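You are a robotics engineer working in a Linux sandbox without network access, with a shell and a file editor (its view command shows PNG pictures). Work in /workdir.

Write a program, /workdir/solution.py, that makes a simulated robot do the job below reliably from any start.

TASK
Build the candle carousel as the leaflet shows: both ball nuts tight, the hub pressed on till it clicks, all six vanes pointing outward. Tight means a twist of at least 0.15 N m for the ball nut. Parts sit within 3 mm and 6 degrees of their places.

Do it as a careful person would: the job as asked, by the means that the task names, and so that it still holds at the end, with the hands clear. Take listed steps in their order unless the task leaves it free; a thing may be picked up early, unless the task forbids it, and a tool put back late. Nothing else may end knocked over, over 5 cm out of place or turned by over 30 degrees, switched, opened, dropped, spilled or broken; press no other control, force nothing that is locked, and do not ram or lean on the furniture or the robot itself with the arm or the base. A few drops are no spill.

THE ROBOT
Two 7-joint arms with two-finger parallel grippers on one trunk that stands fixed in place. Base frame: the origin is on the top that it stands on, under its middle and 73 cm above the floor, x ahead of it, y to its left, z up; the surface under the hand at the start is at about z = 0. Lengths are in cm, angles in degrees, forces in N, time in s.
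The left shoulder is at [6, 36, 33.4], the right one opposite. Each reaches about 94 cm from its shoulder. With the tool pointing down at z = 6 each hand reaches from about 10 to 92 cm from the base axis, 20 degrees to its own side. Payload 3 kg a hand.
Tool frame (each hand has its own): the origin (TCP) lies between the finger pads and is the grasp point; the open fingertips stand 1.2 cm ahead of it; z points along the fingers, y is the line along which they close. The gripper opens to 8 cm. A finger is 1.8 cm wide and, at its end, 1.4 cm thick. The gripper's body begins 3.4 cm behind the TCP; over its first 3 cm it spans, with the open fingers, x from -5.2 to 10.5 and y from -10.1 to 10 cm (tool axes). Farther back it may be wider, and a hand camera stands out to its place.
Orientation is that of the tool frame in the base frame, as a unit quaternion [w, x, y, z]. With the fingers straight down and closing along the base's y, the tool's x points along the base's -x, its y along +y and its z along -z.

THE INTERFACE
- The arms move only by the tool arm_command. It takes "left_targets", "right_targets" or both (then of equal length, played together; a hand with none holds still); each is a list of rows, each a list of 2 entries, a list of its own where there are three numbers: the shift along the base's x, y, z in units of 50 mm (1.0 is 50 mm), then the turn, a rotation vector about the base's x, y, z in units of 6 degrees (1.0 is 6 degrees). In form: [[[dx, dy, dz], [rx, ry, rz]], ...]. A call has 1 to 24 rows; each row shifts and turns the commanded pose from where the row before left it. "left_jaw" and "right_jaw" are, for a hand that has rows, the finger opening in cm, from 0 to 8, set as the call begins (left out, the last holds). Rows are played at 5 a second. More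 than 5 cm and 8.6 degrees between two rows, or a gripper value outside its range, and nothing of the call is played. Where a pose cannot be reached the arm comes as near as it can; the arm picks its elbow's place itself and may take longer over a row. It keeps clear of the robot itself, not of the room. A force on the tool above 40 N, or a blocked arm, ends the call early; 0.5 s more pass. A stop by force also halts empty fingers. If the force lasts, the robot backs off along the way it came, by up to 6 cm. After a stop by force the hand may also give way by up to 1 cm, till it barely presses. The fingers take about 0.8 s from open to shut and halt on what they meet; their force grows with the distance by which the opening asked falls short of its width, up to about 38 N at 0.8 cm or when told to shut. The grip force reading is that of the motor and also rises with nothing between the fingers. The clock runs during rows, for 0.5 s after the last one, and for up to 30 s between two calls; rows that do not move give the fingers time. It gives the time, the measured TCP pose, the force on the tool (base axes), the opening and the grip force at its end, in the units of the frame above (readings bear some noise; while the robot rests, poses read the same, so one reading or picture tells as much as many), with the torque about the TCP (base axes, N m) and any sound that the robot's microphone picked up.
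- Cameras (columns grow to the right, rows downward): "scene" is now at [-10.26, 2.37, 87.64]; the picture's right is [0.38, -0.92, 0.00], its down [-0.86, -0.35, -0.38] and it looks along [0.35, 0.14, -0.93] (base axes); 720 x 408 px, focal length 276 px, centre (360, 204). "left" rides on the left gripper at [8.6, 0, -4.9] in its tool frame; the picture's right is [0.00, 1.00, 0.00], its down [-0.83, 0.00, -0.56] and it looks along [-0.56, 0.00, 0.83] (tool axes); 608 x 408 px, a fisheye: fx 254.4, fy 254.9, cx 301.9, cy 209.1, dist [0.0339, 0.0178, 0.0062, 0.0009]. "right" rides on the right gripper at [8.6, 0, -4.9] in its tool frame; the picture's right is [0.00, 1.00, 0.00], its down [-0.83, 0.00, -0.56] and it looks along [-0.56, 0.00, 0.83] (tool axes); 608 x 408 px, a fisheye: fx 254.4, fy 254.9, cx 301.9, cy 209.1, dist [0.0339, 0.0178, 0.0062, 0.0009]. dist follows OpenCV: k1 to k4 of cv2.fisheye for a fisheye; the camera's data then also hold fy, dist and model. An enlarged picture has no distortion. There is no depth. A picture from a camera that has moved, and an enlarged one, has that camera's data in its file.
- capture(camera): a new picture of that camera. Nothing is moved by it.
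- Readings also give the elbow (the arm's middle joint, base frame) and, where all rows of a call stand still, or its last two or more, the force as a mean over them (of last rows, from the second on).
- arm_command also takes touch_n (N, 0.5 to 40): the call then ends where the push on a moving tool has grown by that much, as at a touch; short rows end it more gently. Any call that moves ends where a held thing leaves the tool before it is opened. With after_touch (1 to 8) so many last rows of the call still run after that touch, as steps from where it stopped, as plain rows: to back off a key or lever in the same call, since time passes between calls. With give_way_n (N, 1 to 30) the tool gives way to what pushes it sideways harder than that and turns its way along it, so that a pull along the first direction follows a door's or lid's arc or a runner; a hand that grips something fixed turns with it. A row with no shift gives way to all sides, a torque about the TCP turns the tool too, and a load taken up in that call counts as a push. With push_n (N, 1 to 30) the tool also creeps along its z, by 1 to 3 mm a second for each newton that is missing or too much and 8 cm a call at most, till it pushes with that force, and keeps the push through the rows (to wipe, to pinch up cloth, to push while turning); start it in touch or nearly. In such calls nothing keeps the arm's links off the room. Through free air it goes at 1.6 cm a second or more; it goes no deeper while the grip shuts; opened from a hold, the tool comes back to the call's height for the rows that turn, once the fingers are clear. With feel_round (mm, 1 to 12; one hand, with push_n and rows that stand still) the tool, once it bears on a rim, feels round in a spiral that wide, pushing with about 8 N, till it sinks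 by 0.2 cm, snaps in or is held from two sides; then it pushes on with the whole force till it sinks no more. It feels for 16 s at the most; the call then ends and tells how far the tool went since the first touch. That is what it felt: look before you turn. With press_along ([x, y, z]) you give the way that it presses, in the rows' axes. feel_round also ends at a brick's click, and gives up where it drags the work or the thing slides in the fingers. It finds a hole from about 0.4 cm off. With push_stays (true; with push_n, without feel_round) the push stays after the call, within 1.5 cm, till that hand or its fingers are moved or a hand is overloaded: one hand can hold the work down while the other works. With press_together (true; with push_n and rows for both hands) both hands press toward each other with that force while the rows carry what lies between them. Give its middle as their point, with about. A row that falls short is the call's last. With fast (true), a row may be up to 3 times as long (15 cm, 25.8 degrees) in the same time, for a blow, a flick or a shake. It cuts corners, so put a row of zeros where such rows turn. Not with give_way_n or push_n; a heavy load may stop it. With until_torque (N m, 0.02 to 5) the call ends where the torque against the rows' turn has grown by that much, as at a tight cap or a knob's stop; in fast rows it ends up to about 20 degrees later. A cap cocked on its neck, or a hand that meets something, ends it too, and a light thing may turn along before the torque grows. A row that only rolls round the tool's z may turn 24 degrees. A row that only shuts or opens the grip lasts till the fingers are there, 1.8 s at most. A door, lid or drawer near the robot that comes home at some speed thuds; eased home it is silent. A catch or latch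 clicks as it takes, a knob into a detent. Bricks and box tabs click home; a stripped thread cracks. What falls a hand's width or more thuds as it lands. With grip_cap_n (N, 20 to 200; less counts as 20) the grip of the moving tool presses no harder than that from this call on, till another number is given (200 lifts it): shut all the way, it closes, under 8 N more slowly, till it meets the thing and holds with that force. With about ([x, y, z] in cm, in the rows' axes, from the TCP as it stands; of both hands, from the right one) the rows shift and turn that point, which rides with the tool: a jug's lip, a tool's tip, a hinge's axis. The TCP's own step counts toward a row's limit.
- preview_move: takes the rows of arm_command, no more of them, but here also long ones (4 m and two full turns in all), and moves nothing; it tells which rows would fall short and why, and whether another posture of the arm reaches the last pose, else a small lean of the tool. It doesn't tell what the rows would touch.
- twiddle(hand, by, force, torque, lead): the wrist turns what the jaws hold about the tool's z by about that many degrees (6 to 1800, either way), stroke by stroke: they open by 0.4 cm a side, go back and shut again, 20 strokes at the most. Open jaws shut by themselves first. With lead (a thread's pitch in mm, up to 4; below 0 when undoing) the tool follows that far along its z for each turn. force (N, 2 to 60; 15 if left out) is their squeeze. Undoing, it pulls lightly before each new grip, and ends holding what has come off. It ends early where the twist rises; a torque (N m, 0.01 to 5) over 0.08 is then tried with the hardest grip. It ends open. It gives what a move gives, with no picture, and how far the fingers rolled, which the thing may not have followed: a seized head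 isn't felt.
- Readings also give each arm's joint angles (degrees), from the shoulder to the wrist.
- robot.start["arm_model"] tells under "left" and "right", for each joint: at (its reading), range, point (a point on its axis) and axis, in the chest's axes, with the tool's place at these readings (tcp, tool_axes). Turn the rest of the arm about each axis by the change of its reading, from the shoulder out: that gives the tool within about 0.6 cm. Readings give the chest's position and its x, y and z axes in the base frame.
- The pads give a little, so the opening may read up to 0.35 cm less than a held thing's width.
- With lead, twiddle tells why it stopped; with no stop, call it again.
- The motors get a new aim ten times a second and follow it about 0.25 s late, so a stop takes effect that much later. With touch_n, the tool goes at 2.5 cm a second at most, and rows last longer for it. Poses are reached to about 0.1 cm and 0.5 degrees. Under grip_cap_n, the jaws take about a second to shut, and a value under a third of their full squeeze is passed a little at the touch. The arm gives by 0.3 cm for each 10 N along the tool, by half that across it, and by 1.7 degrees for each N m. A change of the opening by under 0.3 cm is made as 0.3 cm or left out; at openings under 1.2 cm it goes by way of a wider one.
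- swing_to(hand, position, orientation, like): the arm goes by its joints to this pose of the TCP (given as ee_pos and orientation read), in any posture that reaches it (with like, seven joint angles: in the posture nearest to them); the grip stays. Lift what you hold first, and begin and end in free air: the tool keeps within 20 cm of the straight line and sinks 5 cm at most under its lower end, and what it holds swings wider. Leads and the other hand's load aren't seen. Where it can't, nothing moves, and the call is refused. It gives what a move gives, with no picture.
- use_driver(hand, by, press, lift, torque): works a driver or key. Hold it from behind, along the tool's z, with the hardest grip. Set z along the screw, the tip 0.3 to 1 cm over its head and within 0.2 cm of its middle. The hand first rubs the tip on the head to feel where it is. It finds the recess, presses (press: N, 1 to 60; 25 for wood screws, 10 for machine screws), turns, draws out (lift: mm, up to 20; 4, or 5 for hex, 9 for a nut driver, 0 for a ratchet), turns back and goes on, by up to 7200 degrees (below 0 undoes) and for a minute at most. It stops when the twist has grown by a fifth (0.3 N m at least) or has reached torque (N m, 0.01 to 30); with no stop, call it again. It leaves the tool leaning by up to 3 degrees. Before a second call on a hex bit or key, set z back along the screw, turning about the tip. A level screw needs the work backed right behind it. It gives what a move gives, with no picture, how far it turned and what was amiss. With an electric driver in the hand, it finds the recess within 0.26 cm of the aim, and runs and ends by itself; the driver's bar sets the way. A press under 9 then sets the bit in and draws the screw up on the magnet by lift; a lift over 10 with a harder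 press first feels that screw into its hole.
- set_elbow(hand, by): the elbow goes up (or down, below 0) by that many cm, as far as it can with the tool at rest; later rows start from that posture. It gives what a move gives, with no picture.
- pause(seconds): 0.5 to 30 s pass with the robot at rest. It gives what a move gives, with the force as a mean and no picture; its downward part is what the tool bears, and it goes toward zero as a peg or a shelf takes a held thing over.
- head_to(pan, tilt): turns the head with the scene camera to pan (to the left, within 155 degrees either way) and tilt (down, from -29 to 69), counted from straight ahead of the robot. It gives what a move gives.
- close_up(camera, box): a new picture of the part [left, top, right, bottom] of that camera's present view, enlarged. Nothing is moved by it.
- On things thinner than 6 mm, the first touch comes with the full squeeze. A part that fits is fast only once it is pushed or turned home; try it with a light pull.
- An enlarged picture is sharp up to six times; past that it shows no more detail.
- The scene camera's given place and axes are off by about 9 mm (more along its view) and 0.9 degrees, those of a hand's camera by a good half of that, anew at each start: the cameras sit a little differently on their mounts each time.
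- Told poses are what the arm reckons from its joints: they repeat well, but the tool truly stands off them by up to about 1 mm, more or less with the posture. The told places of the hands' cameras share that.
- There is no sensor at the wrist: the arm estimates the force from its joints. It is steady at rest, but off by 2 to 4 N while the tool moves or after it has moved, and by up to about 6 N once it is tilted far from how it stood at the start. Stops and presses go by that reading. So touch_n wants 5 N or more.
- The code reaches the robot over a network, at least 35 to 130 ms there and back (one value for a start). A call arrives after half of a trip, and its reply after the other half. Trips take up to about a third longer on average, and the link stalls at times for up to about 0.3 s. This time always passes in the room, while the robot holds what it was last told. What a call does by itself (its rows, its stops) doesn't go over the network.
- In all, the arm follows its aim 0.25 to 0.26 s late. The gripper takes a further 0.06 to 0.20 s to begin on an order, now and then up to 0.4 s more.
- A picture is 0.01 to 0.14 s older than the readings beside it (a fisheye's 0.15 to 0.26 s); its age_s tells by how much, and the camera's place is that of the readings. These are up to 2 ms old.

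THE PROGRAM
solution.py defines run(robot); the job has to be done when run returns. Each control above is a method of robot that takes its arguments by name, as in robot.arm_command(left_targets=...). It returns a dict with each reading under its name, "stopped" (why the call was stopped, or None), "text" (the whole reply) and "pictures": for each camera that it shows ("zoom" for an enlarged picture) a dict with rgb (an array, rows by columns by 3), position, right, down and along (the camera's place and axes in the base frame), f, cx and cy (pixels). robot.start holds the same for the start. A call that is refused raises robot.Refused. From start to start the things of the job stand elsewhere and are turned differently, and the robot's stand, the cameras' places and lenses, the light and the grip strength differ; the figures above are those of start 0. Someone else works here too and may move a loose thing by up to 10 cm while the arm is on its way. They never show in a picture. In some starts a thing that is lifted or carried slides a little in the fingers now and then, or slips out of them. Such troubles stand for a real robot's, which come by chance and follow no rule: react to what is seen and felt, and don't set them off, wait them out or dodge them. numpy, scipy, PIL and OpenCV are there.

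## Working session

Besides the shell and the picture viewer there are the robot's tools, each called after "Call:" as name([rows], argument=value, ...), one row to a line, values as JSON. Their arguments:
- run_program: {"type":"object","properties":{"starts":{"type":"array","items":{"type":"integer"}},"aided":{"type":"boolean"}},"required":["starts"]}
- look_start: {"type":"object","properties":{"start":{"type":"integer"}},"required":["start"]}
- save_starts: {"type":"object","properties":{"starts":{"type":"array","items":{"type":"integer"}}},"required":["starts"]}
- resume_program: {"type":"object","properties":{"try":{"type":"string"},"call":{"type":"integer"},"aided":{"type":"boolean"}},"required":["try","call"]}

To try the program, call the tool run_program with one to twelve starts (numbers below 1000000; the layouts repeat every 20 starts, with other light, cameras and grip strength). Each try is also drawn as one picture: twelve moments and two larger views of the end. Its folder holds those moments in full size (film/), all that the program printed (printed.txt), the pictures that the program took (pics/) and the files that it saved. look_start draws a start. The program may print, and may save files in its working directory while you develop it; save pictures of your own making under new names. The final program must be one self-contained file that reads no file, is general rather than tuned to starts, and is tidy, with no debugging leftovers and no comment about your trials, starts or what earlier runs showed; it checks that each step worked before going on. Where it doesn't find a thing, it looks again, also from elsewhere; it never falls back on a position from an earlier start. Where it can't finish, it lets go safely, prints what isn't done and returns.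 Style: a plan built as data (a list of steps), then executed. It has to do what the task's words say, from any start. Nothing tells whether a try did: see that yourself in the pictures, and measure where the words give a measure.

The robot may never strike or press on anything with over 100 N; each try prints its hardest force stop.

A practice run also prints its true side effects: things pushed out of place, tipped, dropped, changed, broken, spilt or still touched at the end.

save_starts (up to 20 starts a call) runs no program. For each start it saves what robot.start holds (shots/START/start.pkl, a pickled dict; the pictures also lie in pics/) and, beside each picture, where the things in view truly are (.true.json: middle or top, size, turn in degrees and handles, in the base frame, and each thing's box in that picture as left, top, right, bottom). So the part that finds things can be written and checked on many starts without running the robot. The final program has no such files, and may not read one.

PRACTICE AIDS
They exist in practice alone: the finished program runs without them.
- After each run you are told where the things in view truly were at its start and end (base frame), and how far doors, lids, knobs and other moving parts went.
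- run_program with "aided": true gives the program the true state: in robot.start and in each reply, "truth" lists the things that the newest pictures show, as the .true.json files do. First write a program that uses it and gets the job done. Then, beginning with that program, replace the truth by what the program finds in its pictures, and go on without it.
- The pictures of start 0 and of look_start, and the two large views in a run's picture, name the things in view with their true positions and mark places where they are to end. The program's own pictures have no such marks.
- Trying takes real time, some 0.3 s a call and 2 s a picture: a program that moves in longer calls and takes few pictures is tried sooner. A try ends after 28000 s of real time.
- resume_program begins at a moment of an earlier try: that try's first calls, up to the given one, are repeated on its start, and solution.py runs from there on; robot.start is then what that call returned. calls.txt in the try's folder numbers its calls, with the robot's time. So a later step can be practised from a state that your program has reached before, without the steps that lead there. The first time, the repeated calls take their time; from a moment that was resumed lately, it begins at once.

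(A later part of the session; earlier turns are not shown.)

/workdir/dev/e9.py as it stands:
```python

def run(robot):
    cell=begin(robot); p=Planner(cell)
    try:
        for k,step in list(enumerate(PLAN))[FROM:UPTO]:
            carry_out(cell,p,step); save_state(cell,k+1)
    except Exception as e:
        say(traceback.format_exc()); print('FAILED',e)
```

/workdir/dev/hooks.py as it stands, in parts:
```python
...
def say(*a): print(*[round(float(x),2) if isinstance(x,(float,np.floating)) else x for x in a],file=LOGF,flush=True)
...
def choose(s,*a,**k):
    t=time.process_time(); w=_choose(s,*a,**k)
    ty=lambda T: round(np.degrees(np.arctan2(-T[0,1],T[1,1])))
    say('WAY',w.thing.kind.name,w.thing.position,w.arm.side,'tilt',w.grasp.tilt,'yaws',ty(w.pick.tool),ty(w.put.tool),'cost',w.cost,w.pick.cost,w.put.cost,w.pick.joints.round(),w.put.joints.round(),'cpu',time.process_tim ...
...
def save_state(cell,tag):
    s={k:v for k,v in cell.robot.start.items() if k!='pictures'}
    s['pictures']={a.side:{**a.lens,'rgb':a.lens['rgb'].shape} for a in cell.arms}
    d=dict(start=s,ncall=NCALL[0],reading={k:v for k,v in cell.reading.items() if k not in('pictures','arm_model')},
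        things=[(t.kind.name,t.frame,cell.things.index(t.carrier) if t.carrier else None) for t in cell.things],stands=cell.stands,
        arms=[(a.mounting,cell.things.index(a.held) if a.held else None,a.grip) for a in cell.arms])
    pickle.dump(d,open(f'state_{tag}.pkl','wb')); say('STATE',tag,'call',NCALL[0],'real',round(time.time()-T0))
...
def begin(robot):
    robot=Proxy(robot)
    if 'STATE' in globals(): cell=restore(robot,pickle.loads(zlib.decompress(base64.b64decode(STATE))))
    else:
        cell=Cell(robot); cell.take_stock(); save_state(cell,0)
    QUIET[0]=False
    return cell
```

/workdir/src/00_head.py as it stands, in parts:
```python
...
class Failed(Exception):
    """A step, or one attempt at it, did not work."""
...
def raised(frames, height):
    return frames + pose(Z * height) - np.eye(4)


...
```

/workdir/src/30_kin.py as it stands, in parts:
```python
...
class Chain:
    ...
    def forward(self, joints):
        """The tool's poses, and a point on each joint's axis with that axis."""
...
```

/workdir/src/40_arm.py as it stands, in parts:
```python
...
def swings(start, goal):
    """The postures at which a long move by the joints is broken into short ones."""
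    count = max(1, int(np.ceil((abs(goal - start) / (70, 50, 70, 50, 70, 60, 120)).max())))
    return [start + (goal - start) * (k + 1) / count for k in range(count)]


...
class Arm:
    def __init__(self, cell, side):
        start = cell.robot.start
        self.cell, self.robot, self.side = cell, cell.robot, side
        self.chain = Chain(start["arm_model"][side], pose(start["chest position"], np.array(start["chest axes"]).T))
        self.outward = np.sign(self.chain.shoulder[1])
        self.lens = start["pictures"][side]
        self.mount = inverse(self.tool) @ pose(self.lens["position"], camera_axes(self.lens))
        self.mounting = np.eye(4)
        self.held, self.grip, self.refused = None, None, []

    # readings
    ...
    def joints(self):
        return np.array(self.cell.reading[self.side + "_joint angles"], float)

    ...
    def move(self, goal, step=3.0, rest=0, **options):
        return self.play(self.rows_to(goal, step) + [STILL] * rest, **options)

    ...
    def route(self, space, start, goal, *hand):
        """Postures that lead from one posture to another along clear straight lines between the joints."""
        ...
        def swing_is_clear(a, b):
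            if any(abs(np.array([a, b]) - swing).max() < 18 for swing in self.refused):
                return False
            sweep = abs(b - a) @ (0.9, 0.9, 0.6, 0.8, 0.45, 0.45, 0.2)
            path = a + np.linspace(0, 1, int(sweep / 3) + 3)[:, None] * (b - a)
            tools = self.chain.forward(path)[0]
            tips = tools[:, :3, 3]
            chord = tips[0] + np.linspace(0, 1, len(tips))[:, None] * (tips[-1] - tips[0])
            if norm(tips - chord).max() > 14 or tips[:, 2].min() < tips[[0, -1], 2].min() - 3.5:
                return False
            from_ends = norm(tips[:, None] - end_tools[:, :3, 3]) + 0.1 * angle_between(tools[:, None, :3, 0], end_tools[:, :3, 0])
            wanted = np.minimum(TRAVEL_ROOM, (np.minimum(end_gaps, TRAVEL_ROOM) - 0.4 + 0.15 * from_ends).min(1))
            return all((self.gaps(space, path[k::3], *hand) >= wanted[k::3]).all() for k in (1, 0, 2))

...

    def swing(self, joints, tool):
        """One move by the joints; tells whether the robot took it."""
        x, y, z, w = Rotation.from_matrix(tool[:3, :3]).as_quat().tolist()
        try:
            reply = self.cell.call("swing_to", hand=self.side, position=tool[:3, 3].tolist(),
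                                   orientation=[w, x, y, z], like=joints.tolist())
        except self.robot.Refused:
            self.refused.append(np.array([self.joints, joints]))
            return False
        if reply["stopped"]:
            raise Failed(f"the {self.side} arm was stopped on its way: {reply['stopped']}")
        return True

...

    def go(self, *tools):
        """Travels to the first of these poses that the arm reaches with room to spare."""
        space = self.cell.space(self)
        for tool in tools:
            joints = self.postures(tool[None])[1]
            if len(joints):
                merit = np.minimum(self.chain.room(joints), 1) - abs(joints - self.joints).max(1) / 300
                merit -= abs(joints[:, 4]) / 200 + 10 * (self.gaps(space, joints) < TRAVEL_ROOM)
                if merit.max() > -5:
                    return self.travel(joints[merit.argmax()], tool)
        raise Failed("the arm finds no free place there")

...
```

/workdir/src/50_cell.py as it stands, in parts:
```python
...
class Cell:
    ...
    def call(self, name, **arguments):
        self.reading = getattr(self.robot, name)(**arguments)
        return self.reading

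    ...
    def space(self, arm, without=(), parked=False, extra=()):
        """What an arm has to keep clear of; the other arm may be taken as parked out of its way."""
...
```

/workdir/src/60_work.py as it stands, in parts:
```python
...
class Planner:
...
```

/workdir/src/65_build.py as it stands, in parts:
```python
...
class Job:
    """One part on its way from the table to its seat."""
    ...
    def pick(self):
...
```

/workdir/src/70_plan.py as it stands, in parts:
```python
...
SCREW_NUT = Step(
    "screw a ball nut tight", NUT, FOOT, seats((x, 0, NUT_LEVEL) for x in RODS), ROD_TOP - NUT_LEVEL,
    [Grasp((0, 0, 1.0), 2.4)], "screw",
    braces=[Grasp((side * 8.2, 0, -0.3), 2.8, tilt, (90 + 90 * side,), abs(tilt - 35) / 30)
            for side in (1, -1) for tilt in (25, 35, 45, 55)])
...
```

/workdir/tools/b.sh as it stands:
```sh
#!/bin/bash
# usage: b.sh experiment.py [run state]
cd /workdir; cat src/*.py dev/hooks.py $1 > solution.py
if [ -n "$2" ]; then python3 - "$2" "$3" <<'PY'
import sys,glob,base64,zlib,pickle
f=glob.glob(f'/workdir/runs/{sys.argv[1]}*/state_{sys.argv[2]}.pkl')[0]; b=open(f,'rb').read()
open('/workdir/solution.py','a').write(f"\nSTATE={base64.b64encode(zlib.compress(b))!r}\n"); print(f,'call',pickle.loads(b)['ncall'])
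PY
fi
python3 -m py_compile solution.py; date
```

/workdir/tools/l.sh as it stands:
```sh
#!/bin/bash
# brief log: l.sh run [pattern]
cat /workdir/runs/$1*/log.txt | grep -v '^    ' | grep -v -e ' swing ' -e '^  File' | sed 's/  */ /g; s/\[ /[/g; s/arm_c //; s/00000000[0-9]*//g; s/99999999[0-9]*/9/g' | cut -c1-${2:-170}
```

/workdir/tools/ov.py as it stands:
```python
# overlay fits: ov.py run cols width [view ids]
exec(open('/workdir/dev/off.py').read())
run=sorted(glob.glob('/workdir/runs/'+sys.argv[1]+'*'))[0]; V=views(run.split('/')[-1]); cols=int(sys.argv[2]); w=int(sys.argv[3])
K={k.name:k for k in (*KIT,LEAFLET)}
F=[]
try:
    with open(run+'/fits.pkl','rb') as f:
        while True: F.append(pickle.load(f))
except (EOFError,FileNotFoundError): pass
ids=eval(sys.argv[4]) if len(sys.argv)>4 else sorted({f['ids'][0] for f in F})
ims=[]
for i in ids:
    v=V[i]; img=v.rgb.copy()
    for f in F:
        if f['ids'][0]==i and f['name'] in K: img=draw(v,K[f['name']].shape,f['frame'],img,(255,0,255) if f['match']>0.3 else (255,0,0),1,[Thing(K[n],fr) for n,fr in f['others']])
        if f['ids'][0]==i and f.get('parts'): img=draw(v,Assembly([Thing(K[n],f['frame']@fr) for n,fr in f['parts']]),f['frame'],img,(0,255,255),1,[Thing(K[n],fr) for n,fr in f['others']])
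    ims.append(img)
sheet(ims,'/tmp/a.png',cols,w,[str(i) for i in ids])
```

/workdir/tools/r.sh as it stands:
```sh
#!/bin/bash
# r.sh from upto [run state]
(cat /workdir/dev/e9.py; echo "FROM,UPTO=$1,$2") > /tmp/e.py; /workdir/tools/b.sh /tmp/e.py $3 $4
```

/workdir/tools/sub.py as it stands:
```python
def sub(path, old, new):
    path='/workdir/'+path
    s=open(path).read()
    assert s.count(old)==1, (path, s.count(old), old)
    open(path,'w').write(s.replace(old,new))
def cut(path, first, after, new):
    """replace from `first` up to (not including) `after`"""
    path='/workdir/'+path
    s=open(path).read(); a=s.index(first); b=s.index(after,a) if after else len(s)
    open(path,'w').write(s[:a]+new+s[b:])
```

```bash
cd /workdir; tools/l.sh 030 200 | grep -v -e 'left_jaw' -e 'right_jaw' | grep -e WAY -e STATE -e until -e ailed -e ound -e Err -e REFU | cut -c1-160; tools/l.sh 030 170 | sed -n '/WAY hub/,$p' | head -70
```

```text
WAY ball nut [33.35 -29.68 -0.09] right tilt 0.0 yaws 0 84 cost 2.16 1.26 0.0 [-6. 20. 27. 147. 150. -18. -132.] [54. -8. -1. 152. 0. 36. -31.] cpu 0.97
 REFUSED swing_to it found no way there; nothing moved [12. 8. 21. 148. 97. 4. -94.] [-9.1, 19.5, 31.3, 148.2, 145.3, -18.1, -125.9]
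 REFUSED swing_to it found no way there; nothing moved [-5. -4. 32. 146. 105. -6. -124.] [-29.0, -2.5, 41.7, 143.4, 157.8, -27.0, -171.3]
 REFUSED swing_to it found no way there; nothing moved [11. -9. 13. 143. 105. -6. -133.] [-6.7, -9.1, 16.5, 139.1, 156.7, -27.1, -182.8]
 REFUSED swing_to it found no way there; nothing moved [26. -14. -2. 127. 105. -6. -142.] [16.6, -17.7, -6.0, 114.4, 153.8, -27.5, -194.2]
 REFUSED swing_to it found no way there; nothing moved [43. -11. -16. 108. 105. -6. -146.] [50.9, -14.6, -31.8, 87.7, 145.1, -28.6, -192.8]
 REFUSED swing_to it found no way there; nothing moved [75. -9. -44. 94. 102. -6. -146.] [89.6, -11.9, -64.5, 66.3, 143.5, -28.0, -196.3]
<run_path>.Failed: the right arm takes none of the ways there
```

```bash
cd /workdir && cat > /tmp/e.py <<'EOF'
def run(robot):
    cell=begin(robot); p=Planner(cell); a=cell.right
    try:
        way=p.choose(SCREW_NUT); job=Job(p,SCREW_NUT,way); job.pick(); save_state(cell,'held')
        a.move(raised(a.tool,8),rest=2)
        P0=a.joints; T0_=a.tool; G=np.array([54.16,-15.97,-0.65,148.78,-0.12,47.19,-30.54])
        def sw(j,T=None,like=True):
            T=a.chain.forward(j)[0][0] if T is None else T
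            x,y,z,w=Rotation.from_matrix(T[:3,:3]).as_quat().tolist()
            try: cell.call('swing_to',hand='right',position=T[:3,3].tolist(),orientation=[w,x,y,z],**({'like':j.tolist()} if like else {}))
            except robot.Refused: say('X no',j.round(),T[:3,3]); return False
            say('X ok',j.round(),a.joints.round(),T[:3,3],cell.reading['t']); return True
        say('X P0',P0)
        for f in (0.1,0.2,0.27,0.33,0.4,0.5,0.66,1.0):
            if sw(P0+(G-P0)*f): sw(P0,T0_)
        for f in (0.1,0.2,0.27,0.33,0.4,0.5,0.66,1.0):
            sw(P0+(G-P0)*f)
    except Exception: say(traceback.format_exc())
EOF
tools/b.sh /tmp/e.py 029 11
```

```text
/workdir/runs/029_start3/state_11.pkl call 486
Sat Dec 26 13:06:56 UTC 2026
```

Call:
resume_program(try="029_start3", call=486)

```text
start 3: the program ran to its end; ended at 785 s after 37 calls; force stops 0; side effects: carousel nut is still touched; picture: runs/031_start3/film.png
truly, at the start (base frame, cm): carousel foot middle [31.6, 5.5, 7.4], turned -97.0 degrees; tall tealight middle [21.9, -10.1, 1.0], turned -84.0 degrees; tall tealight middle [15.1, -13.7, 1.0], turned -111.0 degrees; tall tealight middle [17.4, -22.4, 1.0], turned -119.0 degrees; tall tealight middle [22.1, -30.4, 1.0], turned -79.0 degrees; turntable with spindle middle [42.5, -13.0, 9.3], turned -90.0 degrees; turned tree middle [39.0, -22.7, 3.5], turned -90.0 degrees; turned pillar middle [33.6, -10.8, 5.3], turned -100.0 degrees; turned tree middle [39.0, -28.3, 3.5], turned -90.0 degrees; turned pillar middle [28.9, -15.9, 5.3], turned -77.0 degrees; cross beam middle [42.0, 30.3, 0.5], turned -82.0 degrees; wooden vane middle [24.5, 39.9, 1.9], turned -90.0 degrees; wooden vane middle [29.7, 39.9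, 1.9], turned -90.0 degrees; wooden vane middle [34.9, 39.9, 1.9], turned -90.0 degrees; wooden vane middle [24.5, 25.9, 1.9], turned -90.0 degrees; wooden vane middle [29.7, 25.9, 1.9], turned -90.0 degrees
truly, at the end (base frame, cm): carousel foot middle [31.7, 5.6, 7.4], turned -96.0 degrees; tall tealight middle [38.4, 9.2, 2.2], turned -75.0 degrees; tall tealight middle [37.5, 0.6, 2.2], turned 32.0 degrees; tall tealight middle [25.1, 1.9, 2.2], turned -140.0 degrees; tall tealight middle [22.1, -30.4, 1.0], turned -79.0 degrees; turntable with spindle middle [31.7, 5.6, 9.5], turned -100.0 degrees; turned tree middle [28.9, 6.1, 5.7], turned 125.0 degrees; turned pillar middle [30.8, -2.2, 7.3], turned -106.0 degrees; turned tree middle [34.6, 5.1, 5.7], turned -40.0 degrees; turned pillar middle [32.6, 13.4, 7.2], turned -97.0 degrees; cross beam middle [31.7, 5.6, 13.0], turned 83.0 degrees; wooden vane middle [24.5, 39.9, 1.9], turned -90.0 degrees; wooden vane middle [29.7, 39.9, 1.9], turned -90.0 degrees; wooden vane middle [34.9, 39.9, 1.9], turned -90.0 degrees; wooden vane middle [24.5, 25.9, 1.9], turned -90.0 degrees; wooden vane middle [29.7, 25.9, 1.9], turned -90.0 degrees
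```

```bash
cd /workdir; tools/l.sh 031 200 | grep -e '^X' -e Error -e STATE
```

```text
STATE held call 503 real 40
X P0 [-44.1 9.5 62.7 147.2 162.8 -29.6 -146.6]
X ok [-34. 7. 56. 147. 147. -22. -135.] [-34. 7. 57. 148. 146. -22. -134.] [38.35 -30.33 13.57] 765.4
X ok [-44. 10. 63. 147. 163. -30. -147.] [-45. 10. 64. 147. 162. -30. -146.] [33.01 -29.63 13.74] 766.6
X ok [-24. 4. 50. 148. 130. -14. -123.] [-27. 4. 52. 148. 129. -14. -123.] [43.57 -28.41 14.78] 768.1
X ok [-44. 10. 63. 147. 163. -30. -147.] [-46. 10. 65. 147. 161. -30. -145.] [33.01 -29.63 13.74] 769.7
X ok [-18. 3. 46. 148. 119. -9. -115.] [-20. 4. 47. 146. 125. -10. -122.] [46.51 -25.62 16.15] 771.5
X ok [-44. 10. 63. 147. 163. -30. -147.] [-47. 10. 65. 147. 162. -30. -146.] [33.01 -29.63 13.74] 773.3
X no [-12. 1. 42. 148. 109. -4. -108.] [48.27 -22.51 17.5 ]
X no [-5. -1. 37. 148. 98. 1. -100.] [49.28 -18.35 19.13]
X no [5. -3. 31. 148. 81. 9. -89.] [48.65 -12.18 21.26]
X no [21. -7. 21. 148. 55. 21. -70.] [43.54 -4.22 23.63]
X no [54. -16. -1. 149. -0. 47. -31.] [30.83 -2.38 25.3 ]
X ok [-34. 7. 56. 147. 147. -22. -135.] [-37. 7. 59. 148. 146. -22. -134.] [38.35 -30.33 13.57] 775.0
X ok [-24. 4. 50. 148. 130. -14. -123.] [-28. 4. 54. 148. 129. -14. -122.] [43.57 -28.41 14.78] 776.2
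X ok [-18. 3. 46. 148. 119. -9. -115.] [-22. 3. 50. 147. 120. -9. -117.] [46.51 -25.62 16.15] 777.3
X ok [-12. 1. 42. 148. 109. -4. -108.] [-16. 1. 46. 148. 110. -4. -109.] [48.27 -22.51 17.5 ] 778.4
X ok [-5. -1. 37. 148. 98. 1. -100.] [-14. -1. 47. 148. 98. 1. -100.] [49.28 -18.35 19.13] 779.5
X ok [5. -3. 31. 148. 81. 9. -89.] [2. -3. 34. 148. 82. 9. -89.] [48.65 -12.18 21.26] 781.0
X ok [21. -7. 21. 148. 55. 21. -70.] [22. -7. 20. 148. 56. 21. -70.] [43.54 -4.22 23.63] 782.4
X ok [54. -16. -1. 149. -0. 47. -31.] [53. -16. 1. 149. 0. 47. -31.] [30.83 -2.38 25.3 ] 784.5
```

```bash
cd /workdir && python3 - <<'EOF'
import sys; sys.path.insert(0,'/workdir/tools')
from sub import *
sub('src/40_arm.py','''            if any(abs(np.array([a, b]) - swing).max() < 18 for swing in self.refused):
                return False
''','')
sub('src/40_arm.py','''        self.held, self.grip, self.refused = None, None, []
''','''        self.held, self.grip = None, None
''')
cut('src/40_arm.py','    def swing(self','    def go(self','''    def swing(self, joints, tool=None, splits=3):
        """One move by the joints; where the robot refuses it, in two halves."""
        tool = self.chain.forward(joints)[0][0] if tool is None else tool
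        x, y, z, w = Rotation.from_matrix(tool[:3, :3]).as_quat().tolist()
        try:
            stopped = self.cell.call("swing_to", hand=self.side, position=tool[:3, 3].tolist(),
                                     orientation=[w, x, y, z], like=joints.tolist())["stopped"]
        except self.robot.Refused as refusal:
            if not splits:
                raise Failed(f"the {self.side} arm refuses to swing there") from refusal
            self.swing((self.joints + joints) / 2, None, splits - 1)
            return self.swing(joints, tool, splits - 1)
        if stopped:
            raise Failed(f"the {self.side} arm was {stopped}")

    def travel(self, goal, tool):
        """Goes to a posture by the joints, in short swings, and comes to rest there."""
        stops = [self.joints]
        for via in self.route(self.cell.space(self), self.joints, goal):
            stops += swings(stops[-1], via)
        for joints in stops[1:-1]:
            self.swing(joints)
        self.swing(goal, tool)
        self.cell.call("pause", seconds=0.5)

''')
EOF
tools/r.sh 11 14 029 11
```

```text
/workdir/runs/029_start3/state_11.pkl call 486
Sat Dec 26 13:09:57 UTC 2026
```

Call:
resume_program(try="029_start3", call=486)

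```text
start 3: the program ran to its end; ended at 807 s after 52 calls; force stops 0; side effects: carousel nut is still touched; picture: runs/032_start3/film.png
truly, at the start (base frame, cm): carousel foot middle [31.6, 5.5, 7.4], turned -97.0 degrees; tall tealight middle [21.9, -10.1, 1.0], turned -84.0 degrees; tall tealight middle [15.1, -13.7, 1.0], turned -111.0 degrees; tall tealight middle [17.4, -22.4, 1.0], turned -119.0 degrees; tall tealight middle [22.1, -30.4, 1.0], turned -79.0 degrees; turntable with spindle middle [42.5, -13.0, 9.3], turned -90.0 degrees; turned tree middle [39.0, -22.7, 3.5], turned -90.0 degrees; turned pillar middle [33.6, -10.8, 5.3], turned -100.0 degrees; turned tree middle [39.0, -28.3, 3.5], turned -90.0 degrees; turned pillar middle [28.9, -15.9, 5.3], turned -77.0 degrees; cross beam middle [42.0, 30.3, 0.5], turned -82.0 degrees; wooden vane middle [24.5, 39.9, 1.9], turned -90.0 degrees; wooden vane middle [29.7, 39.9, 1.9], turned -90.0 degrees; wooden vane middle [34.9, 39.9, 1.9], turned -90.0 degrees; wooden vane middle [24.5, 25.9, 1.9], turned -90.0 degrees; wooden vane middle [29.7, 25.9, 1.9], turned -90.0 degrees
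truly, at the end (base frame, cm): carousel foot middle [31.7, 5.6, 7.4], turned -96.0 degrees; tall tealight middle [38.4, 9.2, 2.2], turned -75.0 degrees; tall tealight middle [37.5, 0.6, 2.2], turned 32.0 degrees; tall tealight middle [25.1, 1.9, 2.2], turned -140.0 degrees; tall tealight middle [22.1, -30.4, 1.0], turned -79.0 degrees; turntable with spindle middle [31.7, 5.6, 9.5], turned -100.0 degrees; turned tree middle [28.9, 6.1, 5.7], turned 125.0 degrees; turned pillar middle [30.8, -2.2, 7.3], turned -106.0 degrees; turned tree middle [34.6, 5.1, 5.7], turned -40.0 degrees; turned pillar middle [32.6, 13.4, 7.2], turned -97.0 degrees; cross beam middle [31.7, 5.6, 13.0], turned 83.0 degrees; wooden vane middle [24.5, 39.9, 1.9], turned -90.0 degrees; wooden vane middle [29.7, 39.9, 1.9], turned -90.0 degrees; wooden vane middle [34.9, 39.9, 1.9], turned -90.0 degrees; wooden vane middle [24.5, 25.9, 1.9], turned -90.0 degrees; wooden vane middle [29.7, 25.9, 1.9], turned -90.0 degrees
FAILED the arm fell short
```

```bash
cd /workdir; tools/l.sh 032 200 | grep -v -e 'left_jaw' -e 'right_jaw' | grep -e WAY -e STATE -e until -e ailed -e ound -e Err -e REFU | cut -c1-160; tools/l.sh 032 170 | sed -n '/WAY hub/,$p' | head -70
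```

```text
WAY ball nut [33.35 -29.68 -0.09] right tilt 0.0 yaws 0 84 cost 2.16 1.26 0.0 [-6. 20. 27. 147. 150. -18. -132.] [54. -8. -1. 152. 0. 36. -31.] cpu 0.92
 REFUSED swing_to it found no way there; nothing moved [11. 8. 22. 149. 96. 3. -93.] [-11.3, 19.8, 33.7, 148.4, 143.9, -18.5, -124.5]
<run_path>.Failed: the arm fell short
```

```bash
cd /workdir && tail -42 runs/032_start3/log.txt | sed 's/  */ /g' | cut -c1-150 | grep -v '^ *\^'; python3 tools/ov.py 032 3 440 '[-3,-2,-1]'
```

```text
 fit ball nut [6] m 0.54 [30.82 -2.15 15.21] d [-0.01 0. 0.08] [ 3.7 -0.4 -0. ] lean 4.04
 fit foot [6, 5] m 0.81 [31.7 5.57 0.03] d [-0.03 -0.06 0.05] [-0. 0. -0.] lean 0.06
 #524 arm_c r 3 t 793.5 [30.86 -1.7 17.23] F [-1.2 2.4 1. ] g 2.46 
 #525 arm_c r 3 t 794.7 [30.86 -1.7 17.23] F [-1.3 2.5 1.2] g 2.46 
 #526 arm_c r 3 t 795.9 [30.86 -1.7 17.23] F [-1.3 2.2 1.3] g 2.46 
 #527 arm_c r 10 {'touch_n': 7} t 798.5 [30.86 -1.7 17.23] F [-1.2 2.5 1.2] g 2.46 
 #528 arm_c r 3 t 799.8 [30.87 -1.68 19.22] F [-0.5 2.1 -0.5] g 2.46 
 #530 arm_c r 4 t 801.4 [29.42 -1.75 19.17] F [0. 1.9 0.3] g 2.46 
 fit ball nut [7] m 0.76 [29.4 -2.23 17.07] d [ 0.03 0.01 -0. ] [ 0.1 0. -0. ] lean 0.09
 fit ball nut [7] m 0.87 [29.41 -2.12 17.21] d [0.04 0.12 0.14] [11. -1.3 -0. ] lean 11.06
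 fit foot [7] m 0.73 [31.72 5.58 0.04] d [0.01 0. 0.01] [0. 0.1 0.1] lean 0.09
 #532 arm_c r 2 t 802.8 [29.57 -1.71 19.15] F [-0.5 1.9 1.2] g 2.46 
 #533 arm_c r 7 t 803.6 [29.56 -1.71 19.13] F [-0.7 1.7 1.5] g 2.46 
 fit ball nut [8] m 0.56 [29.55 -2.11 17.19] d [-0.01 -0. 0.01] [ 0. 0. -0.] lean 10.12
 fit ball nut [8] m 0.63 [29.55 -2.12 17.26] d [-0.01 -0.01 0.08] [ 1.8 -0. -0. ] lean 11.85
 fit foot [8, 7] m 0.78 [31.69 5.59 0.04] d [-0.03 0.01 -0. ] [-0. -0. 0.] lean 0.04
 #535 arm_c r 5 t 805.1 [29.57 -1.7 19.13] F [-0.7 1.7 1.4] g 2.46 
 #536 arm_c r 4 t 806.0 [29.57 -1.7 19.13] F [-0.8 1.8 1.5] g 2.46 
 #537 arm_c r 4 t 806.8 [29.57 -1.7 19.13] F [-0.7 1.7 1.4] g 2.46 
Traceback (most recent call last):
 File "solution.py", line 1928, in run
 carry_out(cell,p,step); save_state(cell,k+1)
 ~~~~~~~~~^^^^^^^^^^^^^
 File "solution.py", line 1785, in carry_out
 return job.put()
 ~~~~~~~^^
 File "solution.py", line 1689, in put
 getattr(self, self.step.finish)()
 ~~~~~~~~~~~~~~~~~~~~~~~~~~~~~~~^^
 File "solution.py", line 1734, in screw
 self.enter(self.carrier, self.mouth)
 ~~~~~~~~~~^^^^^^^^^^^^^^^^^^^^^^^^^^
 File "solution.py", line 1671, in enter
 self.line_up(target, mouth)
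 ~~~~~~~~~~~~^^^^^^^^^^^^^^^
 File "solution.py", line 1660, in line_up
 self.arm.move_exactly(self.tool_for(mouth(0.25)))
 ~~~~~~~~~~~~~~~~~~~~~^^^^^^^^^^^^^^^^^^^^^^^^^^^^
 File "solution.py", line 995, in move_exactly
 raise Failed("the arm fell short")
<run_path>.Failed: the arm fell short
```

View /tmp/a.png

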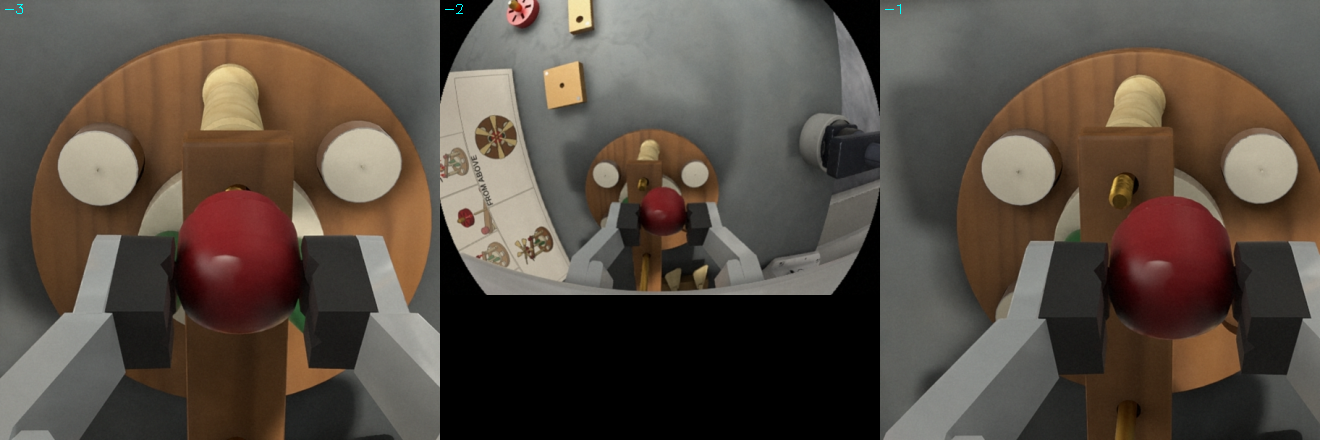

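```bash
cd /workdir; ls; ls src; wc -l src/*.py; ls -d */ | head -50; cat tools/r.sh tools/b.sh
```

```text
__pycache__
dev
log.txt
pics
runs
shots
solution.py
src
start0
tools
00_head.py
10_kit.py
20_vision.py
25_find.py
27_cal.py
30_kin.py
40_arm.py
50_cell.py
60_work.py
65_build.py
70_plan.py
   99 src/00_head.py
  280 src/10_kit.py
  222 src/20_vision.py
  139 src/25_find.py
   27 src/27_cal.py
   55 src/30_kin.py
  333 src/40_arm.py
  178 src/50_cell.py
  202 src/60_work.py
  252 src/65_build.py
   49 src/70_plan.py
 1836 total
__pycache__/
dev/
pics/
runs/
shots/
src/
start0/
tools/
#!/bin/bash
# r.sh from upto [run state]
(cat /workdir/dev/e9.py; echo "FROM,UPTO=$1,$2") > /tmp/e.py; /workdir/tools/b.sh /tmp/e.py $3 $4
#!/bin/bash
# usage: b.sh experiment.py [run state]
cd /workdir; cat src/*.py dev/hooks.py $1 > solution.py
if [ -n "$2" ]; then python3 - "$2" "$3" <<'PY'
import sys,glob,base64,zlib,pickle
f=glob.glob(f'/workdir/runs/{sys.argv[1]}*/state_{sys.argv[2]}.pkl')[0]; b=open(f,'rb').read()
open('/workdir/solution.py','a').write(f"\nSTATE={base64.b64encode(zlib.compress(b))!r}\n"); print(f,'call',pickle.loads(b)['ncall'])
PY
fi
python3 -m py_compile solution.py; date
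```

```bash
cd /workdir; cat src/40_arm.py
```

```text
# ---------------------------------------------------------------------------- room to move

CORNERS = np.array(list(itertools.product((-1, 1), repeat=3)))
FINGER_ALLOWANCE, LIMB_ALLOWANCE = 0.6, 1.2


class Space:
    """What one arm has to keep clear of: points on things, a floor, bounds, and the rest of the robot."""

    def __init__(self, points, floor, bounds, limbs, base):
        self.points = np.asarray(points, np.float32).reshape(-1, 3)
        self.floor, self.bounds, self.limbs, self.base = floor, bounds, limbs, base

    def box_gaps(self, tools, boxes, points, level=None):
        """For each tool pose, the least distance from boxes riding on the tool to the points or the floor.
        Where a level is given for each pose, what lies under it does not count."""
        gaps = np.full(len(tools), 3.0)
        for middle, half in boxes:
            frames = tools @ middle
            if level is None:
                gaps = np.minimum(gaps, frames[:, 2, 3] - abs(frames[:, 2, :3]) @ half - self.floor)
            reach = abs(frames[:, :3, :3]) @ half + 3
            low, high = (frames[:, :3, 3] - reach).min(0), (frames[:, :3, 3] + reach).max(0)
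            near = points[((points > low) & (points < high)).all(1)]
            if len(near):
                local = (near - frames[:, None, :3, 3].astype(np.float32)) @ frames[:, :3, :3].astype(np.float32)
                out = abs(local) - half.astype(np.float32)
                distance = np.sqrt((np.maximum(out, 0) ** 2).sum(-1)) + np.minimum(out.max(-1), 0)
                if level is not None:
                    distance[near[:, 2] < level[:, None]] = 3
                gaps = np.minimum(gaps, distance.min(1))
        return gaps

    def hand_gaps(self, tools, opening, load=(), at_work=False):
        """The hand's room at each tool pose. Fingers are meant to come closer than its body, and at work
        their tips go down to just over whatever they work on."""
        fingers, body = hand_shape(opening)
        tips = place(fingers[0].frame, fingers[0].corners)
        gaps = []
        for some in np.array_split(tools, -(-len(tools) // 24)):
            level = some[:, 2, 3] + (some[:, 2, :3] @ tips.T).min(1) - 0.05 if at_work else None
            gaps.append(np.minimum.reduce([
                self.box_gaps(some, boxes_of(fingers), self.points, level) + FINGER_ALLOWANCE,
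                self.box_gaps(some, boxes_of(body) + list(load), self.points),
                self.box_gaps(some, boxes_of(body[:3]), self.base) + FINGER_ALLOWANCE]))
        corners = np.vstack([place(middle, CORNERS * half) for middle, half in boxes_of(body)])
        corners = corners @ tools[:, :3, :3].transpose(0, 2, 1) + tools[:, None, :3, 3]
        return np.minimum(np.concatenate(gaps), self.ball_gaps(corners, 0, False))

    def ball_gaps(self, centres, radii, with_things=True):
        gaps = np.minimum(centres - self.bounds[0], self.bounds[1] - centres)[..., :2].min(-1)
        gaps = np.minimum(gaps, (norm(centres[..., None, :] - self.limbs[0]) - self.limbs[1]).min(-1))
        if with_things:
            gaps = np.minimum(gaps, centres[..., 2] - self.floor)
            if len(self.points):
                gaps = np.minimum(gaps, cKDTree(self.points).query(centres, distance_upper_bound=12)[0])
        return (gaps - radii).min(-1)


def limb_balls(chain, joints):
    """Balls that enclose an arm from the shoulder to the wrist, in each posture: (centres, radii)."""
    tools, points, axes = chain.forward(joints)
    elbow, wrist = points[:, 3], points[:, 4]
    knuckle = tools[:, :3, 3] - 20.7 * tools[:, :3, 2]
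    balls = [(points[:, 0] + (points[:, 2] - points[:, 0]) * share, 8) for share in (0.3, 0.55, 0.8)]
    balls += [(elbow + axes[:, 3] * side, 7.5) for side in (-5, 5)]
    balls += [(elbow + (wrist - elbow) * share, 8.5) for share in (0.25, 0.45, 0.65, 0.8)]
    balls += [(wrist + axes[:, 5] * side, 5.8) for side in (-8, 0, 8)]
    balls += [(knuckle + tools[:, :3, 2] * side, 5) for side in (-4, 2)]
    return np.stack([centre for centre, _ in balls], 1), np.array([radius for _, radius in balls], float)


def swings(start, goal):
    """The postures at which a long move by the joints is broken into short ones."""
    count = max(1, int(np.ceil((abs(goal - start) / (70, 50, 70, 50, 70, 60, 120)).max())))
    return [start + (goal - start) * (k + 1) / count for k in range(count)]


def column(xy, radius, height):
    return place(pose((*xy, 0)), Turned([(radius, 0), (radius, height)]).surface(1.2))


# ---------------------------------------------------------------------------- the arms

class Arm:
    def __init__(self, cell, side):
        start = cell.robot.start
        self.cell, self.robot, self.side = cell, cell.robot, side
        self.chain = Chain(start["arm_model"][side], pose(start["chest position"], np.array(start["chest axes"]).T))
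        self.outward = np.sign(self.chain.shoulder[1])
        self.lens = start["pictures"][side]
        self.mount = inverse(self.tool) @ pose(self.lens["position"], camera_axes(self.lens))
        self.mounting = np.eye(4)
        self.held, self.grip = None, None

    # readings

    @property
    def tool(self):
        w, x, y, z = self.cell.reading[self.side + "_orientation"]
        return pose(self.cell.reading[self.side + "_ee_pos"], Rotation.from_quat([x, y, z, w]).as_matrix())

    @property
    def joints(self):
        return np.array(self.cell.reading[self.side + "_joint angles"], float)

    @property
    def gap(self):
        return self.cell.reading[self.side + "_finger_gap"]

    @property
    def force(self):
        return np.array(self.cell.reading[self.side + "_wrist_force"], float)

    # pictures

    def view_of(self, picture):
        """The camera's place is reckoned from the tool's, so that the two agree in every posture."""
        axes = camera_axes(picture)
        told = pose(self.tool[:3, 3] - axes @ inverse(self.mount)[:3, 3], axes)
        fingers, body = hand_shape(self.gap)
        return View(picture, told, self.mounting, boxes_of(fingers + body[:1], self.tool))

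    def look(self, points=None):
        """A picture, enlarged to the given points where they lie close enough together."""
        if points is not None:
            wide = View(self.lens, self.tool @ self.mount, self.mounting)
            pixels = wide.project(points)
            middle = (pixels.min(0) + pixels.max(0)) / 2
            half = np.maximum(np.ptp(pixels, axis=0) / 2 + 8, (100, 80))
            low, high = np.maximum(middle - half, (75, 0)), np.minimum(middle + half, wide.size - (75, 0))
            if (high - low).min() > 40 and (high - low).max() < 380:
                box = [int(v) for v in (*low, *high)]
                return self.view_of(self.robot.close_up(camera=self.side, box=box)["pictures"]["zoom"])
        return self.view_of(self.robot.capture(camera=self.side)["pictures"][self.side])

    def aimed(self, point, yaw, tilt, distance):
        """The tool's pose from which the camera looks straight at the point."""
        camera = pose(axes=tool_axes(yaw, tilt)) @ self.mount
        return pose(point - camera[:3, 2] * distance - camera[:3, 3], tool_axes(yaw, tilt))

    # straight moves

    def rows_to(self, goal, step=3.0, swivel=6.0):
        shift = goal[:3, 3] - self.tool[:3, 3]
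        swing = turn_vector(goal[:3, :3] @ self.tool[:3, :3].T)
        count = max(1, int(np.ceil(max(norm(shift) / step, norm(swing) / swivel))))
        return [[(shift / count / 5).tolist(), (swing / count / 6).tolist()]] * count

    def play(self, rows, jaw=None, **options):
        """Plays rows; tells why the arm was stopped, if it was."""
        if jaw is not None:
            options[self.side + "_jaw"] = float(np.clip(jaw, 0, 8))
        for first in range(0, len(rows), 24):
            reply = self.cell.call("arm_command", **{self.side + "_targets": rows[first:first + 24]}, **options)
            if reply["stopped"]:
                return reply["stopped"]
        return None

    def move(self, goal, step=3.0, rest=0, **options):
        return self.play(self.rows_to(goal, step) + [STILL] * rest, **options)

    def move_exactly(self, goal, within=0.05):
        """Moves a short way through free air and works off what the joints' friction leaves over."""
        for share in (1.0, 0.7, 0.6):
            miss = goal[:3, 3] - self.tool[:3, 3]
            if norm(miss * (1, 1, 0.5)) < within and norm(turn_vector(goal[:3, :3] @ self.tool[:3, :3].T)) < 0.3:
                return
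            if self.move(between(self.tool, goal, share), 1.0, rest=2):
                raise Failed("the hand met something")
        if norm(goal[:3, 3] - self.tool[:3, 3]) > 0.3:
            raise Failed("the arm fell short")

    def can_reach(self, *goals):
        rows, now = [], self.tool
        for goal in goals:
            rows.append([((goal[:3, 3] - now[:3, 3]) / 5).tolist(), (turn_vector(goal[:3, :3] @ now[:3, :3].T) / 6).tolist()])
            now = goal
        return "fall short" not in self.robot.preview_move(**{self.side + "_targets": rows})["text"]

    def rise_to(self, height):
        """Goes straight up, as far toward that height as the arm's posture lets it."""
        for share in (1.0, 0.6, 0.3):
            goal = shifted(self.tool, Z * (height - self.tool[2, 3]) * share)
            if goal[2, 3] > self.tool[2, 3] + 1 and self.can_reach(goal):
                self.move(goal, 2.0)
                return

    def set_jaw(self, opening):
        self.play([STILL] * 2, jaw=opening)

    def roll(self, angle, step=24.0, **options):
        """Turns the hand about its own axis; clockwise, as seen from behind, is positive."""
        count = max(1, int(np.ceil(abs(angle) / step)))
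        return self.play([[[0.0, 0.0, 0.0], (self.tool[:3, 2] * angle / count / 6).tolist()]] * count + [STILL], **options)

    def roll_range(self):
        """How far the hand can roll from here: (anticlockwise, clockwise)."""
        ends = np.array([self.chain.low[6] + 20, self.chain.high[6] - 20]) - self.joints[6]
        return np.sort(ends * np.sign(self.chain.axes[6] @ self.chain.tool[:3, 2]))

    # moves by the joints

    def load(self):
        return boxes_of(self.held.kind.shape.solids, self.grip) if self.held else []

    def gaps(self, space, joints, opening=None, load=None):
        tools = self.chain.forward(joints)[0]
        hand = space.hand_gaps(tools, self.gap if opening is None else opening, self.load() if load is None else load)
        return np.minimum(hand, space.ball_gaps(*limb_balls(self.chain, joints)) + LIMB_ALLOWANCE)

    def postures(self, tools):
        """For each pose, first guesses with the wrist turned several ways, solved: (index, joints)."""
        way = tools[:, :3, 3] - 15 * tools[:, :3, 2] - self.chain.shoulder
        swing = np.degrees(np.arctan2(way[:, 1], way[:, 0])) * self.chain.axes[0, 2]
        yaw = np.degrees(np.arctan2(-tools[:, 0, 1], tools[:, 1, 1])) * self.chain.axes[0, 2]
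        seeds, index = [], []
        for k in range(len(tools)):
            near = norm(way[k, :2]) < 36
            for wrist in (0, -70, 70, -125, 125) if near else (0, -30, 30):
                bend = (5, 160, 0) if near and tools[k, 2, 3] < 18 else (0, 130, 45)
                seeds.append([swing[k], bend[0], 0, bend[1], wrist, bend[2], wrap(swing[k] - yaw[k] + wrist + 45) - 45])
                index.append(k)
        joints, reached = self.chain.solve(tools[index], np.array(seeds))
        return np.array(index)[reached], joints[reached]

    def route(self, space, start, goal, *hand):
        """Postures that lead from one posture to another along clear straight lines between the joints."""
        ends = np.array([start, goal])
        end_tools, end_gaps = self.chain.forward(ends)[0], self.gaps(space, ends, *hand)

        def is_clear(a, b):
            stops = swings(a, b)
            return all(swing_is_clear(*pair) for pair in zip([a] + stops, stops))

        def swing_is_clear(a, b):
            sweep = abs(b - a) @ (0.9, 0.9, 0.6, 0.8, 0.45, 0.45, 0.2)
            path = a + np.linspace(0, 1, int(sweep / 3) + 3)[:, None] * (b - a)
            tools = self.chain.forward(path)[0]
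            tips = tools[:, :3, 3]
            chord = tips[0] + np.linspace(0, 1, len(tips))[:, None] * (tips[-1] - tips[0])
            if norm(tips - chord).max() > 14 or tips[:, 2].min() < tips[[0, -1], 2].min() - 3.5:
                return False
            from_ends = norm(tips[:, None] - end_tools[:, :3, 3]) + 0.1 * angle_between(tools[:, None, :3, 0], end_tools[:, :3, 0])
            wanted = np.minimum(TRAVEL_ROOM, (np.minimum(end_gaps, TRAVEL_ROOM) - 0.4 + 0.15 * from_ends).min(1))
            return all((self.gaps(space, path[k::3], *hand) >= wanted[k::3]).all() for k in (1, 0, 2))

        if is_clear(start, goal):
            return [goal]
        random = np.random.default_rng(0)
        nodes, verdicts = list(ends), {(0, 1): False}
        for attempt in range(6):
            tools, seeds = [], []
            for k in range(40 if attempt else 10):
                share = (0, 1, random.uniform())[k % (3 if attempt else 2)]
                tool = between(end_tools[0], end_tools[1], share)
                away = unit((tool[:3, 3] - self.chain.shoulder) * (X + Y))
                rise = random.uniform(2, max(10, 42 - tool[2, 3])) if attempt else 6.5 * (k // 2 + 1)
                sideways = (away * random.uniform(0, 1) + random.normal(0, 0.4, 3) * (X + Y)) * 5 * attempt
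                tools.append(shifted(tool, Z * rise + sideways))
                seeds.append(start + share * (goal - start) + random.normal(0, 6 * attempt, 7))
            joints = self.chain.solve(np.array(tools), np.array(seeds), 12)[0]
            joints = np.clip(joints, self.chain.low + 6, self.chain.high - 6)
            nodes += list(joints[self.gaps(space, joints, *hand) > np.clip(end_gaps.min(), 1, TRAVEL_ROOM)])
            costs = abs(np.array(nodes)[:, None] - np.array(nodes)).max(-1) + 25
            for _ in range(80):
                setbacks = np.zeros(len(nodes))
                for (a, b), clear in verdicts.items():
                    costs[a, b] = costs[b, a] = costs[a, b] if clear else 0
                    setbacks[[a, b]] += 0 if clear else 8
                setbacks[:2] = 0
                previous = dijkstra(costs + (costs > 0) * setbacks, indices=0, return_predecessors=True)[1]
                if previous[1] < 0:
                    break
                way = [1]
                while way[0] != 0:
                    way.insert(0, previous[way[0]])
                for a, b in zip(way, way[1:]):
                    if (a, b) not in verdicts:
                        verdicts[a, b] = is_clear(nodes[a], nodes[b])
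                    if not verdicts[a, b]:
                        break
                else:
                    return [nodes[k] for k in way[1:]]
        raise Failed("there is no clear way for the arm")

    def swing(self, joints, tool=None, splits=3):
        """One move by the joints; where the robot refuses it, in two halves."""
        tool = self.chain.forward(joints)[0][0] if tool is None else tool
        x, y, z, w = Rotation.from_matrix(tool[:3, :3]).as_quat().tolist()
        try:
            stopped = self.cell.call("swing_to", hand=self.side, position=tool[:3, 3].tolist(),
                                     orientation=[w, x, y, z], like=joints.tolist())["stopped"]
        except self.robot.Refused as refusal:
            if not splits:
                raise Failed(f"the {self.side} arm refuses to swing there") from refusal
            self.swing((self.joints + joints) / 2, None, splits - 1)
            return self.swing(joints, tool, splits - 1)
        if stopped:
            raise Failed(f"the {self.side} arm was {stopped}")

    def travel(self, goal, tool):
        """Goes to a posture by the joints, in short swings, and comes to rest there."""
        stops = [self.joints]
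        for via in self.route(self.cell.space(self), self.joints, goal):
            stops += swings(stops[-1], via)
        for joints in stops[1:-1]:
            self.swing(joints)
        self.swing(goal, tool)
        self.cell.call("pause", seconds=0.5)

    def go(self, *tools):
        """Travels to the first of these poses that the arm reaches with room to spare."""
        space = self.cell.space(self)
        for tool in tools:
            joints = self.postures(tool[None])[1]
            if len(joints):
                merit = np.minimum(self.chain.room(joints), 1) - abs(joints - self.joints).max(1) / 300
                merit -= abs(joints[:, 4]) / 200 + 10 * (self.gaps(space, joints) < TRAVEL_ROOM)
                if merit.max() > -5:
                    return self.travel(joints[merit.argmax()], tool)
        raise Failed("the arm finds no free place there")

    def park(self):
        place_ = self.chain.shoulder * (X + Y) + (33, 3 * self.outward, 54)
        if norm(self.tool[:3, 3] - place_) > 3:
            self.go(pose(place_, tool_axes(0)))


STILL = [[0.0, 0.0, 0.0], [0.0, 0.0, 0.0]]
TRAVEL_ROOM = 2.2
```

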